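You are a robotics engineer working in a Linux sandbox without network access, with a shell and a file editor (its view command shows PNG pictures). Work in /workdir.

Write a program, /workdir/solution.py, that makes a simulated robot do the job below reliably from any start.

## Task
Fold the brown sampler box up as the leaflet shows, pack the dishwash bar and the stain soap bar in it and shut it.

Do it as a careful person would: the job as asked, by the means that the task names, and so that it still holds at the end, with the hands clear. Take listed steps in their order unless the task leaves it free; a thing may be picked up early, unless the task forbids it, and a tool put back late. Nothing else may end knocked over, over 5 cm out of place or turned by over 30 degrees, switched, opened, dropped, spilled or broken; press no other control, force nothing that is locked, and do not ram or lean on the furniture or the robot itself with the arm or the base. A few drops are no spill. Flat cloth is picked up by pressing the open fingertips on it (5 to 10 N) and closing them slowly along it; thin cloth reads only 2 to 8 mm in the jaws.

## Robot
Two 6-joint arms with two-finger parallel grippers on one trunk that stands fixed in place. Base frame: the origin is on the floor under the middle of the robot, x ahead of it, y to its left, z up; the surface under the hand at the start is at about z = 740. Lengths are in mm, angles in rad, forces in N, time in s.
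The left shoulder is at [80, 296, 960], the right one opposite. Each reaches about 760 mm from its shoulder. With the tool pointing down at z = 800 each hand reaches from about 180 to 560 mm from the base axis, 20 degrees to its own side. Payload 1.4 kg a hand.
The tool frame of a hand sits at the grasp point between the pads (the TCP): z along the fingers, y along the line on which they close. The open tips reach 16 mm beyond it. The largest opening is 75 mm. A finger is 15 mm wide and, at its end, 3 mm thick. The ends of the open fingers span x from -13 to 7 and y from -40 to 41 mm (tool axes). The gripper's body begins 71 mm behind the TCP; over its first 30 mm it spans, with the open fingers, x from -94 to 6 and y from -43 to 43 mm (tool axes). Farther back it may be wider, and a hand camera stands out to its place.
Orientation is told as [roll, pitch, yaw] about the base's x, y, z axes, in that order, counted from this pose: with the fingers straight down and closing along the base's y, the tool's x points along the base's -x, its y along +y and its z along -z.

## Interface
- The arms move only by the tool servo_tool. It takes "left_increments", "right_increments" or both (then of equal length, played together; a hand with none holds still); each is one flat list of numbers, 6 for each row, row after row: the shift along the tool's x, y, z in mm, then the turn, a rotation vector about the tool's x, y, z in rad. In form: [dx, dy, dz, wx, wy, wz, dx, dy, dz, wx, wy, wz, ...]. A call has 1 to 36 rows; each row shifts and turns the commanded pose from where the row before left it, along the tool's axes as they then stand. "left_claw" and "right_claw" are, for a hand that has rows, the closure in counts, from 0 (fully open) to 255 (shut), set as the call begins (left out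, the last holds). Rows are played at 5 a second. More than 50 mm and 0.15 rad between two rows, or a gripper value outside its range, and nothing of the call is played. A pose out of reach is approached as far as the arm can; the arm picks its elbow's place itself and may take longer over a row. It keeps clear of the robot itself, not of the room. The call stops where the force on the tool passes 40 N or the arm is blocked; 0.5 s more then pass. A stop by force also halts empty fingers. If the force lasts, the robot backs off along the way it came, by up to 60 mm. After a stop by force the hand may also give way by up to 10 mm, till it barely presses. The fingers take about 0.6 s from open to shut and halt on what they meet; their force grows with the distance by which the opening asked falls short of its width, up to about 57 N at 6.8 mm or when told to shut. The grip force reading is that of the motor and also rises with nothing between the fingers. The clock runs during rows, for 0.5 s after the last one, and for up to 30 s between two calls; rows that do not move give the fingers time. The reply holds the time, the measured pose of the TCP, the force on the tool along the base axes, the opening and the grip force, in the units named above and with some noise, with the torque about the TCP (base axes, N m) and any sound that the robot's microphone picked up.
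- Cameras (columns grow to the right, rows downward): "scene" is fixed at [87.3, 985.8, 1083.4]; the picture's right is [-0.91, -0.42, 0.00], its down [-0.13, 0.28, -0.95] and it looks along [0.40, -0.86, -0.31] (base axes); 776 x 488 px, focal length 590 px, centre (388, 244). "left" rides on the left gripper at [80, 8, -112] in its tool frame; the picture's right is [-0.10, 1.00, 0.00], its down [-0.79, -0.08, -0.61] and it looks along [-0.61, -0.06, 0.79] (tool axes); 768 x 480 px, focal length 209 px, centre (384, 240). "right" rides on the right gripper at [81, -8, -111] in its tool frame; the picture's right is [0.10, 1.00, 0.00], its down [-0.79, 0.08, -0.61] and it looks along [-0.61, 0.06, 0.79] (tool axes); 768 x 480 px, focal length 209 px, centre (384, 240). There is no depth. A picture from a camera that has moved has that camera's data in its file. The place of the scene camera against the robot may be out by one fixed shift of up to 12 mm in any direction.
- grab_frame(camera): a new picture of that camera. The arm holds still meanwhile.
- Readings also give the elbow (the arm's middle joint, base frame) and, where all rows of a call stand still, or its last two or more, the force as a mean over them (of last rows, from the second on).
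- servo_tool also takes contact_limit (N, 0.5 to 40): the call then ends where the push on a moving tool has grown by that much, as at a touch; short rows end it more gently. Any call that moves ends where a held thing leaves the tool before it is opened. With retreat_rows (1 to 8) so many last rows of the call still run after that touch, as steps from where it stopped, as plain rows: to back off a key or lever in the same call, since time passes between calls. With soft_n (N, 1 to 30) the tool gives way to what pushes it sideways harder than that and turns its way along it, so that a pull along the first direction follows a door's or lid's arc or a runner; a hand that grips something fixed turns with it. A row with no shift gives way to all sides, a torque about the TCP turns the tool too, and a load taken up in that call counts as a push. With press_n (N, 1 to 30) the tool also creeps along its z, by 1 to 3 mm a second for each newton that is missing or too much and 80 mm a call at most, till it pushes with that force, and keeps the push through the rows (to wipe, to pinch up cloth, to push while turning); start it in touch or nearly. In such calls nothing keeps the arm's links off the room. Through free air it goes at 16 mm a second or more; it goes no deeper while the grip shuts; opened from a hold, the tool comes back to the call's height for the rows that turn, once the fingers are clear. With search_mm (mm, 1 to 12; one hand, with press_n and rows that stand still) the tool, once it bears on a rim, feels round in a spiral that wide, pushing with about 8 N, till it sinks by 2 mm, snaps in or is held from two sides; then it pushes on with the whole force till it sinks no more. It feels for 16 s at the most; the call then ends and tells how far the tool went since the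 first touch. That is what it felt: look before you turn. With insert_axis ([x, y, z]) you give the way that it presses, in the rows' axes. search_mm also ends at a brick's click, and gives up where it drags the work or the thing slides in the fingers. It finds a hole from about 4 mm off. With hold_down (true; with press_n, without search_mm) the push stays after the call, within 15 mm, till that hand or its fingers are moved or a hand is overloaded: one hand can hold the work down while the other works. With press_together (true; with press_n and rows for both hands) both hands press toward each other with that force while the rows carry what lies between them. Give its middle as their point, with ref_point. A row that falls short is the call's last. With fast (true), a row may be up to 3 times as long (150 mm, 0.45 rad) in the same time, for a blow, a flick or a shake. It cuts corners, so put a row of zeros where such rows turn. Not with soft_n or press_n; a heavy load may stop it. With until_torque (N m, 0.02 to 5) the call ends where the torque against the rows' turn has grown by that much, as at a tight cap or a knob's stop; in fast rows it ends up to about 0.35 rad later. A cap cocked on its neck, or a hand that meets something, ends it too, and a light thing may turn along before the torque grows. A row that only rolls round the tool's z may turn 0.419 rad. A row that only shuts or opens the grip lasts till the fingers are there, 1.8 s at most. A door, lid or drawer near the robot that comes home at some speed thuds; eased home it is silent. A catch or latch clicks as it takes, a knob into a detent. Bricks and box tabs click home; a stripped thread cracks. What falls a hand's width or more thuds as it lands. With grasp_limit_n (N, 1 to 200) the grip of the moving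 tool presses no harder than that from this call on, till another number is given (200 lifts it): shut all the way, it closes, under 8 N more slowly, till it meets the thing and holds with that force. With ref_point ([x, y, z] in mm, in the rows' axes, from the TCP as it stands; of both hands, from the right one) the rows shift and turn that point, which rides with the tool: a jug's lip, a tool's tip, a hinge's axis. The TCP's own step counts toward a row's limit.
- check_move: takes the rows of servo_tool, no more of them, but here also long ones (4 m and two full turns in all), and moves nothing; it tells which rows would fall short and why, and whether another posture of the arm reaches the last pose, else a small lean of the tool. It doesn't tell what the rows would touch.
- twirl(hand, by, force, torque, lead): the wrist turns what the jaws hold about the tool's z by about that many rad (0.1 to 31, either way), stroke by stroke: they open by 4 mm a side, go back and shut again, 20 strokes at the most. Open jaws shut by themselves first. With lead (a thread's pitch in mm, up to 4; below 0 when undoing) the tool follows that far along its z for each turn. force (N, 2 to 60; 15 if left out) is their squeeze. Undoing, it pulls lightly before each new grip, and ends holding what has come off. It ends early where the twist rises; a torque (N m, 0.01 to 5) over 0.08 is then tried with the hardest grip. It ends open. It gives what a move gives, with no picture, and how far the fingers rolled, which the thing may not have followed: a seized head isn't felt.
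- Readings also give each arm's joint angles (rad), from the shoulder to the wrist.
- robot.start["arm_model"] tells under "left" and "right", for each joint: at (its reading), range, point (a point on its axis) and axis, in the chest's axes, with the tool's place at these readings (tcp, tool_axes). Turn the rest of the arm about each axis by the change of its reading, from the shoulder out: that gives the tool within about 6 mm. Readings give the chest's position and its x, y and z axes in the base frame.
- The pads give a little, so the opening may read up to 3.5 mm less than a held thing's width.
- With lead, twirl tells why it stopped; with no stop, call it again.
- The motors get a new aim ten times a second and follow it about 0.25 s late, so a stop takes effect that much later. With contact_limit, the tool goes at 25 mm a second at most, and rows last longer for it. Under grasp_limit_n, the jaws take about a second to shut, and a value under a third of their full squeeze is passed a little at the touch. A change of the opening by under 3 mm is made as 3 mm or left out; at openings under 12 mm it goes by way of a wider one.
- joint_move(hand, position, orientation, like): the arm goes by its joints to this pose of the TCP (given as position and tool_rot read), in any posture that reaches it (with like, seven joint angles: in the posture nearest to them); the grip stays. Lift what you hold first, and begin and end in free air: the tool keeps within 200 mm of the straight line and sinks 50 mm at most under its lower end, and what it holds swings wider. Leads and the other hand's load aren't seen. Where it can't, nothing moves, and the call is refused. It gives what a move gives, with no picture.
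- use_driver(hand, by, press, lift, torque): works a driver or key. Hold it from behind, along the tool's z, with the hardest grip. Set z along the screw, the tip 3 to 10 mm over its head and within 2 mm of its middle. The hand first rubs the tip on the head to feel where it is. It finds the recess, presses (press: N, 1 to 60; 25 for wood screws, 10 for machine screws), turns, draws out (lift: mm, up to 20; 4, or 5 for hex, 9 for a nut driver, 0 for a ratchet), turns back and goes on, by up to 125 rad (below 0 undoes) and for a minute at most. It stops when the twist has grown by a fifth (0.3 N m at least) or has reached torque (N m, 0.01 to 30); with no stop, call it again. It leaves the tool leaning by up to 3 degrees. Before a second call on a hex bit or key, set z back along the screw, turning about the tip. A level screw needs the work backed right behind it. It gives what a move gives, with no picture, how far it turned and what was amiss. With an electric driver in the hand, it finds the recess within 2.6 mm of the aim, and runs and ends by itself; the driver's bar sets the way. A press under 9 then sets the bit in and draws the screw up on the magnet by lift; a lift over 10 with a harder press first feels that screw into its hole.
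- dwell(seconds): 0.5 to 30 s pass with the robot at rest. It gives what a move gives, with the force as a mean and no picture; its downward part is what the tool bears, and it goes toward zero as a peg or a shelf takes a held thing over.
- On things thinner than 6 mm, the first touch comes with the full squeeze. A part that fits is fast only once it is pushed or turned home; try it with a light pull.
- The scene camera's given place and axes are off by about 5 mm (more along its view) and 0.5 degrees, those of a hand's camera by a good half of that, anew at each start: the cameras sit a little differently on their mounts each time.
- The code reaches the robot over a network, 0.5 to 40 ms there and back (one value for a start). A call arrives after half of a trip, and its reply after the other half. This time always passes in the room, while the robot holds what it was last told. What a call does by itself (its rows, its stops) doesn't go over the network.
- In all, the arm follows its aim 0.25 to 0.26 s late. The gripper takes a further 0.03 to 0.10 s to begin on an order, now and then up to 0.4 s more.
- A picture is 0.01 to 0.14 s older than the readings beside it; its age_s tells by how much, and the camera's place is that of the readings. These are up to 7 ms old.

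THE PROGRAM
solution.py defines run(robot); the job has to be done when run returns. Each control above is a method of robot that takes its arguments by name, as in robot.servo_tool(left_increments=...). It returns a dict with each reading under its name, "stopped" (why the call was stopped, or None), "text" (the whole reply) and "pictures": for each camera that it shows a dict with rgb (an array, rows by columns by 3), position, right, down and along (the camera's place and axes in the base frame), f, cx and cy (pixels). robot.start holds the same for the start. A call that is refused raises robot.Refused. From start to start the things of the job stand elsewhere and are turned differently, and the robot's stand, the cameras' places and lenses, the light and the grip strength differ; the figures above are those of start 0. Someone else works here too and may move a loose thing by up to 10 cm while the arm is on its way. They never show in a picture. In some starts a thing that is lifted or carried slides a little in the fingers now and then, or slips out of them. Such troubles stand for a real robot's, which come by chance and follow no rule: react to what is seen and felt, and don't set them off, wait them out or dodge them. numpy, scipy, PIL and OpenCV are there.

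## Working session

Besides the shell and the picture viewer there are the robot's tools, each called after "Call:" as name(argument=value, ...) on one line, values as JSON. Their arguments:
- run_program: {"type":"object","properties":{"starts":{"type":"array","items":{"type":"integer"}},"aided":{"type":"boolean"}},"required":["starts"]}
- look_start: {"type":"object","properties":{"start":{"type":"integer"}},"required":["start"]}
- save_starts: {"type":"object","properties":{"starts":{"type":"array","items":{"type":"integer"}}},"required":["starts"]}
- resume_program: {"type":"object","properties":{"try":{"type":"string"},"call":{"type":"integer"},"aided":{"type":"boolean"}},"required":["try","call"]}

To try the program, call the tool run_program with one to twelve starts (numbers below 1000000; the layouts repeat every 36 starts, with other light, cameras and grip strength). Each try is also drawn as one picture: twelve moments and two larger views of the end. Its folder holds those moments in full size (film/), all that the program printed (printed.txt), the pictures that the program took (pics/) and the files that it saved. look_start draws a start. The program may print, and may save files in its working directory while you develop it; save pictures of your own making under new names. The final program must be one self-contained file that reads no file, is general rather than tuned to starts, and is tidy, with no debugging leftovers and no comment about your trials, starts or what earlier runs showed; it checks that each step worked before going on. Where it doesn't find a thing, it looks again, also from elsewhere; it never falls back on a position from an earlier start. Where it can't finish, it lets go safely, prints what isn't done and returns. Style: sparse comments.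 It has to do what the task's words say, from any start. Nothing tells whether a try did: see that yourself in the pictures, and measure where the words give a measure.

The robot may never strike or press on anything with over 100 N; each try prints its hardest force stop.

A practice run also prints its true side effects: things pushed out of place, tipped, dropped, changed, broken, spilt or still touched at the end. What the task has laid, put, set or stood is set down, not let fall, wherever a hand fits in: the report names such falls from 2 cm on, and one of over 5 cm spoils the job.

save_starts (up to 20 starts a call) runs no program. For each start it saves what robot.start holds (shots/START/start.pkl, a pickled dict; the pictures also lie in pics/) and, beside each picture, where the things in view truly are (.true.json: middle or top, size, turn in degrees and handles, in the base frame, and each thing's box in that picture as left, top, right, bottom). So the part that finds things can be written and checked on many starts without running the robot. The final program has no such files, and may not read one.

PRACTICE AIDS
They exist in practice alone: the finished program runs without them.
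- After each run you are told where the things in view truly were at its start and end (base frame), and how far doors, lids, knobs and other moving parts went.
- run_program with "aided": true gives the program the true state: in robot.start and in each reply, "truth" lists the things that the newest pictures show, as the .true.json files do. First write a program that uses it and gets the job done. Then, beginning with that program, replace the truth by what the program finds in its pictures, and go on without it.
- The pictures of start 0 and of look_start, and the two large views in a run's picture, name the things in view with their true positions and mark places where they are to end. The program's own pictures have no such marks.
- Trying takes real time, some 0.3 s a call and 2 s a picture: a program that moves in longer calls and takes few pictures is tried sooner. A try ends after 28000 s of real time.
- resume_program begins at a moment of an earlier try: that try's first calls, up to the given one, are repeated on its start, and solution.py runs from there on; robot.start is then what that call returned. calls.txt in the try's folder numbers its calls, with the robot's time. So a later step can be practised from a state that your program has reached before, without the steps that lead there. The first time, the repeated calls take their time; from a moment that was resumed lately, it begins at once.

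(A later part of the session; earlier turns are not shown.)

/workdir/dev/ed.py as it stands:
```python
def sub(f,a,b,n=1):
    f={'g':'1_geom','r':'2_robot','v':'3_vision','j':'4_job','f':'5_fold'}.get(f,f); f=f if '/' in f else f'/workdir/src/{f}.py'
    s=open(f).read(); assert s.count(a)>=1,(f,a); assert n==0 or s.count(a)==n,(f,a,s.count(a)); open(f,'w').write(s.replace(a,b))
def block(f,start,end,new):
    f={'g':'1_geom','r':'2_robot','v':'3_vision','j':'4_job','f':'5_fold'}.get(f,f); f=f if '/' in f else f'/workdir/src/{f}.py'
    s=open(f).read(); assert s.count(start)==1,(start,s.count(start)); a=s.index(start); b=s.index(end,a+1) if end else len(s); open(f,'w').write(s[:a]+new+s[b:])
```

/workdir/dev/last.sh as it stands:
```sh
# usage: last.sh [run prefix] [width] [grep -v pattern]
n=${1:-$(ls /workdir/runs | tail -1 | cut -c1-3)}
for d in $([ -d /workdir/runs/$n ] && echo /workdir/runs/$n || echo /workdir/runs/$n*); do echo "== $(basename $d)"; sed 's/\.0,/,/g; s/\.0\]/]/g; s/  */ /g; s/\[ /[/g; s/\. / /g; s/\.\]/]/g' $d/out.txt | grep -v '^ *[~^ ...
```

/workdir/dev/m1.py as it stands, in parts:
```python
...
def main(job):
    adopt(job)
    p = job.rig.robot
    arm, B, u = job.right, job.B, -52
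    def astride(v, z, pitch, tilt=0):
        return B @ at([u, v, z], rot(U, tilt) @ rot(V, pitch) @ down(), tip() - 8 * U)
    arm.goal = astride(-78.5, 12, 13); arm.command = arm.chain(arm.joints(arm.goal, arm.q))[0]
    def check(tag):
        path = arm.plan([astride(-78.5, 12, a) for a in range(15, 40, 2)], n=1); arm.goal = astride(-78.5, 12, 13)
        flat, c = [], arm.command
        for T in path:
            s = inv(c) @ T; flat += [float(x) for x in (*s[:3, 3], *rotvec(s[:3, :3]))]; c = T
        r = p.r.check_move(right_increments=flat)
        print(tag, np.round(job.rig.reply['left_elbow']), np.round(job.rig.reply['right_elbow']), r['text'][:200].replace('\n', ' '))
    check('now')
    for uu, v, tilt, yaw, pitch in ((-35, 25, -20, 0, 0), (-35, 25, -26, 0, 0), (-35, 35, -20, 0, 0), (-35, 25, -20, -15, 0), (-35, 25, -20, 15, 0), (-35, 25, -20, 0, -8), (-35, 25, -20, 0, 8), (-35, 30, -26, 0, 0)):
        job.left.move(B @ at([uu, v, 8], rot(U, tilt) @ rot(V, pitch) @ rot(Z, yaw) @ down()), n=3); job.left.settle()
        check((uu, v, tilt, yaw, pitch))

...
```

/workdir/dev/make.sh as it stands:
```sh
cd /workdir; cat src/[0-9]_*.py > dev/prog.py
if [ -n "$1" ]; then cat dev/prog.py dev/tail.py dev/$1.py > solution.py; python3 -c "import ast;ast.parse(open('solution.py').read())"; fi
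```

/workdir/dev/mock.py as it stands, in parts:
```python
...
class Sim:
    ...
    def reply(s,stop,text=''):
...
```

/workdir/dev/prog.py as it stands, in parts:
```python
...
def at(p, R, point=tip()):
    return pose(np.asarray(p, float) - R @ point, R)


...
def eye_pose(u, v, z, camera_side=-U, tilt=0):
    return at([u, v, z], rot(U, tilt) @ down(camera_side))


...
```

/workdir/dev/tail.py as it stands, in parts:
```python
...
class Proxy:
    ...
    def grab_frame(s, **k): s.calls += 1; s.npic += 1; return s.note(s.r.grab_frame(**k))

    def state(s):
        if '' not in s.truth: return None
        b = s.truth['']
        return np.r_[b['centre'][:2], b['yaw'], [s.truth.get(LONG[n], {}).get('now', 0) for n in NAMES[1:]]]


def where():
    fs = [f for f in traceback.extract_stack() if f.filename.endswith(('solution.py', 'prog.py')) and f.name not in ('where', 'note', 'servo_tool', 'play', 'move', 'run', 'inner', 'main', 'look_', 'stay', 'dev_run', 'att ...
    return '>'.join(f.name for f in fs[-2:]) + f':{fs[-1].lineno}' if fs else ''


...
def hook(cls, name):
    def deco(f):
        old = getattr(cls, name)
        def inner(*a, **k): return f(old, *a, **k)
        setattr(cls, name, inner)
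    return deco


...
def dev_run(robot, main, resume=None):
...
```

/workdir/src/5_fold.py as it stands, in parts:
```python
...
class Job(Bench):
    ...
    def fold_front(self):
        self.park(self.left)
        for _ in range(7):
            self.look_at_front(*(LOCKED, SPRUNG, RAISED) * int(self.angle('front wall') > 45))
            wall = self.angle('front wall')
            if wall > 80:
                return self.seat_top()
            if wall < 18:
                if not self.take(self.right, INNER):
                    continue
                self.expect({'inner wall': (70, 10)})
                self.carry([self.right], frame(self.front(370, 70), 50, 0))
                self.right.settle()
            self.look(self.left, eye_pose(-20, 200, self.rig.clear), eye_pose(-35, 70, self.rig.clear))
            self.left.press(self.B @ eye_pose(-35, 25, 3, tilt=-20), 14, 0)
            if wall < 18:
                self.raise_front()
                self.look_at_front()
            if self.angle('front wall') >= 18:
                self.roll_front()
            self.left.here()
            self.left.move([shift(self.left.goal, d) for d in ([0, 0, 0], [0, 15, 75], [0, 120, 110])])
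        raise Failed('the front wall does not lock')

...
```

```bash
cd /workdir && python3 - <<'E'
import sys; sys.path.insert(0,'dev')
from ed import sub
sub('dev/m1.py', "in ((-35, 25, -20, 0, 0), (-35, 25, -26, 0, 0), (-35, 35, -20, 0, 0), (-35, 25, -20, -15, 0), (-35, 25, -20, 15, 0), (-35, 25, -20, 0, -8), (-35, 25, -20, 0, 8), (-35, 30, -26, 0, 0)):", "in [(-35, v, -26, 0, 0) for v in (20, 15, 10, 5)] + [(-35, v, -29, 0, 0) for v in (0, 5, 10, 15, 20)]:")
sub('dev/m1.py', "at([uu, v, 8]", "at([uu, v, 4]")
sub('dev/m1.py', "print(tag, np.round(job.rig.reply['left_elbow']), np.round(job.rig.reply['right_elbow']), r['text'][:200].replace('\\n', ' '))", "p.grab_frame(camera='left'); print(tag, p.state()[5:7], r['text'][:100].replace('\\n', ' '))")
E
sh dev/make.sh m1
```

```text
(no output)
```

Call:
resume_program(try="075_start225", call=467, aided=true)

```text
start 225: the program ran to its end; ended at 651 s after 36 calls; force stops 0; side effects: sampler is still touched; sampler front is still touched; sampler inner is still touched; picture: runs/077_start225/film.png
truly, at the start (base frame, mm): brown sampler box middle [438.0, 55.0, 741.0], turned 17.0 degrees; dishwash bar middle [372.0, -289.0, 749.0], turned 108.0 degrees; brown sampler box inside top [437.0, 57.0, 743.0], turned 17.0 degrees; stain soap bar middle [485.0, -244.0, 749.0], turned 111.0 degrees; brown sampler box lid flap middle [345.0, 358.0, 741.0], turned to 0.0 degrees (shut 90.0, open 0.0); brown sampler box lid middle [375.0, 262.0, 741.0], turned to 0.0 degrees (shut 90.0, open 0.0); brown sampler box left lid wing middle [274.0, 234.0, 741.0], turned to 0.0 degrees (shut 90.0, open 0.0); brown sampler box right lid wing middle [473.0, 296.0, 741.0], turned to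 0.0 degrees (shut 90.0, open 0.0); brown sampler box back wall middle [405.0, 161.0, 741.0], turned to -0.0 degrees (shut 90.0, open 0.0); brown sampler box left back ear middle [296.0, 124.0, 741.0], turned to 0.0 degrees (shut 90.0, open 0.0); brown sampler box right back ear middle [517.0, 192.0, 741.0], turned to 0.0 degrees (shut 90.0, open 0.0)
truly, at the end (base frame, mm): brown sampler box middle [391.0, 65.0, 741.0], turned 4.0 degrees; dishwash bar middle [372.0, -289.0, 749.0], turned 108.0 degrees; brown sampler box inside top [391.0, 67.0, 743.0], turned 4.0 degrees; stain soap bar middle [485.0, -244.0, 749.0], turned 111.0 degrees; brown sampler box left front ear middle [339.0, -17.0, 771.0], turned to 90.0 degrees (shut 90.0, open 0.0); brown sampler box front wall middle [397.0, -16.0, 771.0], turned to 90.4 degrees (shut 90.0, open 0.0); brown sampler box inner wall middle [396.0, -10.0, 774.0], turned to 118.7 degrees (shut 90.0, open 0.0); brown sampler box left back ear middle [327.0, 142.0, 771.0], turned to 84.0 degrees (shut 90.0, open 0.0); brown sampler box wall top middle [397.0, -13.0, 801.0], turned to 60.9 degrees (shut 90.0, open 0.0); brown sampler box left side middle [304.0, 59.0, 771.0], turned to 88.2 degrees (shut 90.0, open 0.0); brown sampler box back wall middle [382.0, 176.0, 742.0], turned to 0.2 degrees (shut 90.0, open 0.0); brown sampler box right back ear middle [443.0, 155.0, 771.0], turned to 74.7 degrees (shut 90.0, open 0.0); brown sampler box right side middle [478.0, 72.0, 771.0], turned to 88.0 degrees (shut 90.0, open 0.0); brown sampler box lid middle [374.0, 281.0, 742.0], turned to -0.2 degrees (shut 90.0, open 0.0); brown sampler box left lid wing middle [270.0, 276.0, 742.0], turned to 0.1 degrees (shut 90.0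, open 0.0); brown sampler box right lid wing middle [478.0, 292.0, 742.0], turned to 0.5 degrees (shut 90.0, open 0.0)
truly, parts that move: brown sampler box lid flap turns from 90 (shut) to 0 (open) degrees: 0 at the start, 0 to 0 on the way, 0 at the end; brown sampler box lid turns from 90 (shut) to 0 (open) degrees: 0 at the start, -0.2 to 0 on the way, -0.2 at the end; brown sampler box left lid wing turns from 90 (shut) to 0 (open) degrees: 0 at the start, 0 to 0.1 on the way, 0.1 at the end; brown sampler box right lid wing turns from 90 (shut) to 0 (open) degrees: 0 at the start, 0 to 0.5 on the way, 0.5 at the end; brown sampler box back wall turns from 90 (shut) to 0 (open) degrees: -0 at the start, -0 to 0.2 on the way, 0.2 at the end; brown sampler box left back ear turns from 90 (shut) to 0 (open) degrees: 0 at the start, 0 to 90 on the way, 84 at the end; brown sampler box right back ear turns from 90 (shut) to 0 (open) degrees: 0 at the start, 0 to 89.8 on the way, 74.7 at the end; brown sampler box left front ear turns from 90 (shut) to 0 (open) degrees: 90 at the start, 90 to 90 on the way, 90 at the end
```

```bash
cd /workdir && sh dev/last.sh "" 250 "slip\|F l stop"
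```

```text
== 077_start225
now [89.8 90 ] right hand would fall short: row 8, 10, 11 (row 8: the arm would meet the other arm; short by 23.0 m
(-35, 20, -26, 0, 0) [84.7 90 ] every row is in reach
(-35, 15, -26, 0, 0) [84.7 90 ] every row is in reach
(-35, 10, -26, 0, 0) [84.7 90 ] every row is in reach
 F l [0 14 27] 
(-35, 5, -26, 0, 0) [84.7 90 ] right hand would fall short: row 8, 10, 11 (row 8: the arm would meet the other arm; short by 23.0 m
 F l [1 12 29] 
(-35, 0, -29, 0, 0) [84.7 90 ] every row is in reach
(-35, 5, -29, 0, 0) [80.8 88.9] every row is in reach
(-35, 10, -29, 0, 0) [77.8 87.1] every row is in reach
(-35, 15, -29, 0, 0) [75.7 85.5] every row is in reach
(-35, 20, -29, 0, 0) [74.7 84 ] every row is in reach
MARK end c452 t651 pics12 real24 cpu2 mem93
```

```bash
cd /workdir && python3 - <<'E'
import sys; sys.path.insert(0,'dev')
from ed import sub
sub('dev/m1.py', "in [(-35, v, -26, 0, 0) for v in (20, 15, 10, 5)] + [(-35, v, -29, 0, 0) for v in (0, 5, 10, 15, 20)]:", "in [(-35, v, -20, 0, -6) for v in (22,)] + [(-35, v, -22, 0, -14) for v in (18, 12, 6, 0, -6, -12, 0, 12, 18, 22, 26, 30)]:")
sub('dev/m1.py', "at([uu, v, 4]", "at([uu, v, 6]")
E
sh dev/make.sh m1
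```

```text
(no output)
```

Call:
resume_program(try="075_start225", call=467, aided=true)

```text
start 225: the program ran to its end; ended at 683 s after 92 calls; force stops 0; side effects: sampler is still touched; sampler front is still touched; sampler inner is still touched; picture: runs/078_start225/film.png
truly, at the start (base frame, mm): brown sampler box middle [438.0, 55.0, 741.0], turned 17.0 degrees; dishwash bar middle [372.0, -289.0, 749.0], turned 108.0 degrees; brown sampler box inside top [437.0, 57.0, 743.0], turned 17.0 degrees; stain soap bar middle [485.0, -244.0, 749.0], turned 111.0 degrees; brown sampler box lid flap middle [345.0, 358.0, 741.0], turned to 0.0 degrees (shut 90.0, open 0.0); brown sampler box lid middle [375.0, 262.0, 741.0], turned to 0.0 degrees (shut 90.0, open 0.0); brown sampler box left lid wing middle [274.0, 234.0, 741.0], turned to 0.0 degrees (shut 90.0, open 0.0); brown sampler box right lid wing middle [473.0, 296.0, 741.0], turned to 0.0 degrees (shut 90.0, open 0.0); brown sampler box back wall middle [405.0, 161.0, 741.0], turned to -0.0 degrees (shut 90.0, open 0.0); brown sampler box left back ear middle [296.0, 124.0, 741.0], turned to 0.0 degrees (shut 90.0, open 0.0); brown sampler box right back ear middle [517.0, 192.0, 741.0], turned to 0.0 degrees (shut 90.0, open 0.0)
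truly, at the end (base frame, mm): brown sampler box middle [391.0, 71.0, 741.0], turned 4.0 degrees; dishwash bar middle [372.0, -289.0, 749.0], turned 108.0 degrees; brown sampler box inside top [391.0, 73.0, 743.0], turned 4.0 degrees; stain soap bar middle [485.0, -244.0, 749.0], turned 111.0 degrees; brown sampler box left front ear middle [339.0, -11.0, 771.0], turned to 90.0 degrees (shut 90.0, open 0.0); brown sampler box front wall middle [397.0, -10.0, 771.0], turned to 90.4 degrees (shut 90.0, open 0.0); brown sampler box inner wall middle [397.0, -4.0, 774.0], turned to 118.8 degrees (shut 90.0, open 0.0); brown sampler box left back ear middle [327.0, 145.0, 771.0], turned to 89.9 degrees (shut 90.0, open 0.0); brown sampler box wall top middle [397.0, -7.0, 801.0], turned to 60.8 degrees (shut 90.0, open 0.0); brown sampler box left side middle [304.0, 65.0, 771.0], turned to 88.2 degrees (shut 90.0, open 0.0); brown sampler box back wall middle [383.0, 182.0, 741.0], turned to 0.1 degrees (shut 90.0, open 0.0); brown sampler box right back ear middle [443.0, 154.0, 771.0], turned to 89.8 degrees (shut 90.0, open 0.0); brown sampler box right side middle [478.0, 78.0, 771.0], turned to 88.0 degrees (shut 90.0, open 0.0); brown sampler box lid middle [375.0, 287.0, 742.0], turned to -0.1 degrees (shut 90.0, open 0.0); brown sampler box left lid wing middle [270.0, 282.0, 742.0], turned to 0.1 degrees (shut 90.0, open 0.0); brown sampler box right lid wing middle [478.0, 298.0, 742.0], turned to 0.5 degrees (shut 90.0, open 0.0)
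truly, parts that move: brown sampler box lid flap turns from 90 (shut) to 0 (open) degrees: 0 at the start, 0 to 0 on the way, 0 at the end; brown sampler box lid turns from 90 (shut) to 0 (open) degrees: 0 at the start, -0.1 to 0 on the way, -0.1 at the end; brown sampler box left lid wing turns from 90 (shut) to 0 (open) degrees: 0 at the start, 0 to 0.1 on the way, 0.1 at the end; brown sampler box right lid wing turns from 90 (shut) to 0 (open) degrees: 0 at the start, 0 to 0.5 on the way, 0.5 at the end; brown sampler box back wall turns from 90 (shut) to 0 (open) degrees: -0 at the start, -0 to 0.1 on the way, 0.1 at the end; brown sampler box left back ear turns from 90 (shut) to 0 (open) degrees: 0 at the start, 0 to 90 on the way, 89.9 at the end; brown sampler box right back ear turns from 90 (shut) to 0 (open) degrees: 0 at the start, 0 to 89.8 on the way, 89.8 at the end; brown sampler box left front ear turns from 90 (shut) to 0 (open) degrees: 90 at the start, 90 to 90 on the way, 90 at the end
```

```bash
cd /workdir && sh dev/last.sh "" 120 "slip\|F l stop"
```

```text
== 078_start225
now [89.8 90 ] right hand would fall short: row 8, 10, 11 (row 8: the arm would meet the other arm; short by 23.0 m
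 SHORT 431 ['left'] d meet the other arm; short by 7.0 mm and 0.1
(-35, 22, -20, 0, -6) [89.8 90 ] right hand would fall short: row 8, 10, 11 (row 8: the arm would meet the other arm; sh
 SHORT 433 ['left'] d meet the other arm; short by 3.0 mm and 0.0
 SHORT 434 ['left'] d meet the other arm; short by 3.0 mm and 0.0
 SHORT 435 ['left'] d meet the other arm; short by 3.0 mm and 0.0
 SHORT 436 ['left'] d meet the other arm; short by 3.0 mm and 0.0
 SHORT 437 ['left'] d meet the other arm; short by 3.0 mm and 0.0
(-35, 18, -22, 0, -14) [89.8 90 ] right hand would fall short: row 8, 10, 11 (row 8: the arm would meet the other arm; s
 SHORT 439 ['left'] d meet the other arm; short by 5.0 mm and 0.0
 SHORT 440 ['left'] d meet the other arm; short by 5.0 mm and 0.0
 SHORT 441 ['left'] d meet the other arm; short by 5.0 mm and 0.0
 SHORT 442 ['left'] d meet the other arm; short by 5.0 mm and 0.0
 SHORT 443 ['left'] d meet the other arm; short by 5.0 mm and 0.0
(-35, 12, -22, 0, -14) [89.8 90 ] right hand would fall short: row 8, 10, 11 (row 8: the arm would meet the other arm; s
 SHORT 445 ['left'] d meet the other arm; short by 7.0 mm and 0.0
 SHORT 446 ['left'] d meet the other arm; short by 7.0 mm and 0.0
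 SHORT 447 ['left'] d meet the other arm; short by 7.0 mm and 0.0
 SHORT 448 ['left'] d meet the other arm; short by 7.0 mm and 0.0
 SHORT 449 ['left'] d meet the other arm; short by 6.0 mm and 0.0
(-35, 6, -22, 0, -14) [89.8 90 ] right hand would fall short: row 8, 10, 11 (row 8: the arm would meet the other arm; sh
 SHORT 451 ['left'] d meet the other arm; short by 9.0 mm and 0.0
 SHORT 452 ['left'] d meet the other arm; short by 9.0 mm and 0.0
 SHORT 453 ['left'] d meet the other arm; short by 8.0 mm and 0.0
 SHORT 454 ['left'] d meet the other arm; short by 9.0 mm and 0.0
 SHORT 455 ['left'] d meet the other arm; short by 9.0 mm and 0.0
(-35, 0, -22, 0, -14) [89.8 90 ] right hand would fall short: row 8, 10, 11 (row 8: the arm would meet the other arm; sh
 SHORT 457 ['left'] d meet the other arm; short by 11.0 mm and 0.
 SHORT 458 ['left'] d meet the other arm; short by 11.0 mm and 0.
 SHORT 459 ['left'] d meet the other arm; short by 11.0 mm and 0.
 SHORT 460 ['left'] d meet the other arm; short by 11.0 mm and 0.
 SHORT 461 ['left'] d meet the other arm; short by 11.0 mm and 0.
(-35, -6, -22, 0, -14) [89.8 90 ] right hand would fall short: row 8, 10, 11 (row 8: the arm would meet the other arm; s
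 SHORT 463 ['left'] d meet the other arm; short by 12.0 mm and 0.
 SHORT 464 ['left'] d meet the other arm; short by 13.0 mm and 0.
 SHORT 465 ['left'] d meet the other arm; short by 13.0 mm and 0.
 SHORT 466 ['left'] d meet the other arm; short by 12.0 mm and 0.
 SHORT 467 ['left'] d meet the other arm; short by 13.0 mm and 0.
(-35, -12, -22, 0, -14) [89.8 89.9] right hand would fall short: row 8, 10, 11 (row 8: the arm would meet the other arm;
 SHORT 469 ['left'] d meet the other arm; short by 8.0 mm and 0.0
 SHORT 470 ['left'] d meet the other arm; short by 9.0 mm and 0.0
 SHORT 471 ['left'] d meet the other arm; short by 9.0 mm and 0.0
 SHORT 472 ['left'] d meet the other arm; short by 9.0 mm and 0.0
 SHORT 473 ['left'] d meet the other arm; short by 9.0 mm and 0.0
(-35, 0, -22, 0, -14) [89.8 89.9] right hand would fall short: row 8, 10, 11 (row 8: the arm would meet the other arm; s
 SHORT 475 ['left'] d meet the other arm; short by 4.0 mm and 0.0
 SHORT 476 ['left'] d meet the other arm; short by 5.0 mm and 0.0
 SHORT 477 ['left'] d meet the other arm; short by 5.0 mm and 0.0
 SHORT 478 ['left'] d meet the other arm; short by 5.0 mm and 0.0
 SHORT 479 ['left'] d meet the other arm; short by 5.0 mm and 0.0
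(-35, 12, -22, 0, -14) [89.8 89.9] right hand would fall short: row 8, 10, 11 (row 8: the arm would meet the other arm; 
 SHORT 481 ['left'] d meet the other arm; short by 3.0 mm and 0.0
 SHORT 482 ['left'] d meet the other arm; short by 3.0 mm and 0.0
 SHORT 483 ['left'] d meet the other arm; short by 3.0 mm and 0.0
 SHORT 484 ['left'] d meet the other arm; short by 3.0 mm and 0.0
 SHORT 485 ['left'] d meet the other arm; short by 3.0 mm and 0.0
(-35, 18, -22, 0, -14) [89.8 89.9] right hand would fall short: row 8, 10, 11 (row 8: the arm would meet the other arm; 
 SHORT 487 ['left'] d meet the other arm; short by 2.0 mm and 0.0
 SHORT 488 ['left'] d meet the other arm; short by 2.0 mm and 0.0
 SHORT 489 ['left'] d meet the other arm; short by 1.0 mm and 0.0
 SHORT 490 ['left'] d meet the other arm; short by 1.0 mm and 0.0
 SHORT 491 ['left'] d meet the other arm; short by 1.0 mm and 0.0
(-35, 22, -22, 0, -14) [89.8 89.9] right hand would fall short: row 8, 10, 11 (row 8: the arm would meet the other arm; 
 SHORT 493 ['left'] d meet the other arm; short by 1.0 mm and 0.0
 SHORT 494 ['left'] d meet the other arm; short by 1.0 mm and 0.0
 SHORT 495 ['left'] d meet the other arm; short by 1.0 mm and 0.0
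 SHORT 496 ['left'] d meet the other arm; short by 1.0 mm and 0.0
 SHORT 497 ['left'] d meet the other arm; short by 1.0 mm and 0.0
(-35, 26, -22, 0, -14) [89.8 89.9] right hand would fall short: row 8, 10, 11 (row 8: the arm would meet the other arm; 
 SHORT 499 ['left'] d meet the other arm; short by 1.0 mm and 0.0
 SHORT 500 ['left'] d meet the other arm; short by 2.0 mm and 0.0
 SHORT 501 ['left'] d meet the other arm; short by 2.0 mm and 0.0
 SHORT 502 ['left'] d meet the other arm; short by 2.0 mm and 0.0
 SHORT 503 ['left'] d meet the other arm; short by 1.0 mm and 0.0
(-35, 30, -22, 0, -14) [89.8 89.9] right hand would fall short: row 8, 10, 11 (row 8: the arm would meet the other arm; 
MARK end c504 t683 pics16 real50 cpu2 mem93
```

```bash
cd /workdir && python3 - <<'E'
import sys; sys.path.insert(0,'dev')
from ed import sub
sub('src/5_fold.py', "eye_pose(-35, 25, 3, tilt=-20)", "eye_pose(-35, 13, 3, tilt=-26)")
E
cat > dev/m1.py <<'E'
ROLLS = []
@hook(Job, 'roll_front')
def _(old, job):
    ROLLS.append(1); old(job)

@hook(Arm, 'move')
def _(old, arm, goals, *a, **k):
    if len(ROLLS) == 1 and 'roll_front' in where().split('>')[-1] + where() and k.get('push') is not None and k['push'][2] == -10: return
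    old(arm, goals, *a, **k)
    if k.get('grip') == 8: print('  eased', arm.squeeze)

def run(robot): dev_run(robot, chain_)
E
sh dev/make.sh m1
```

```text
(no output)
```

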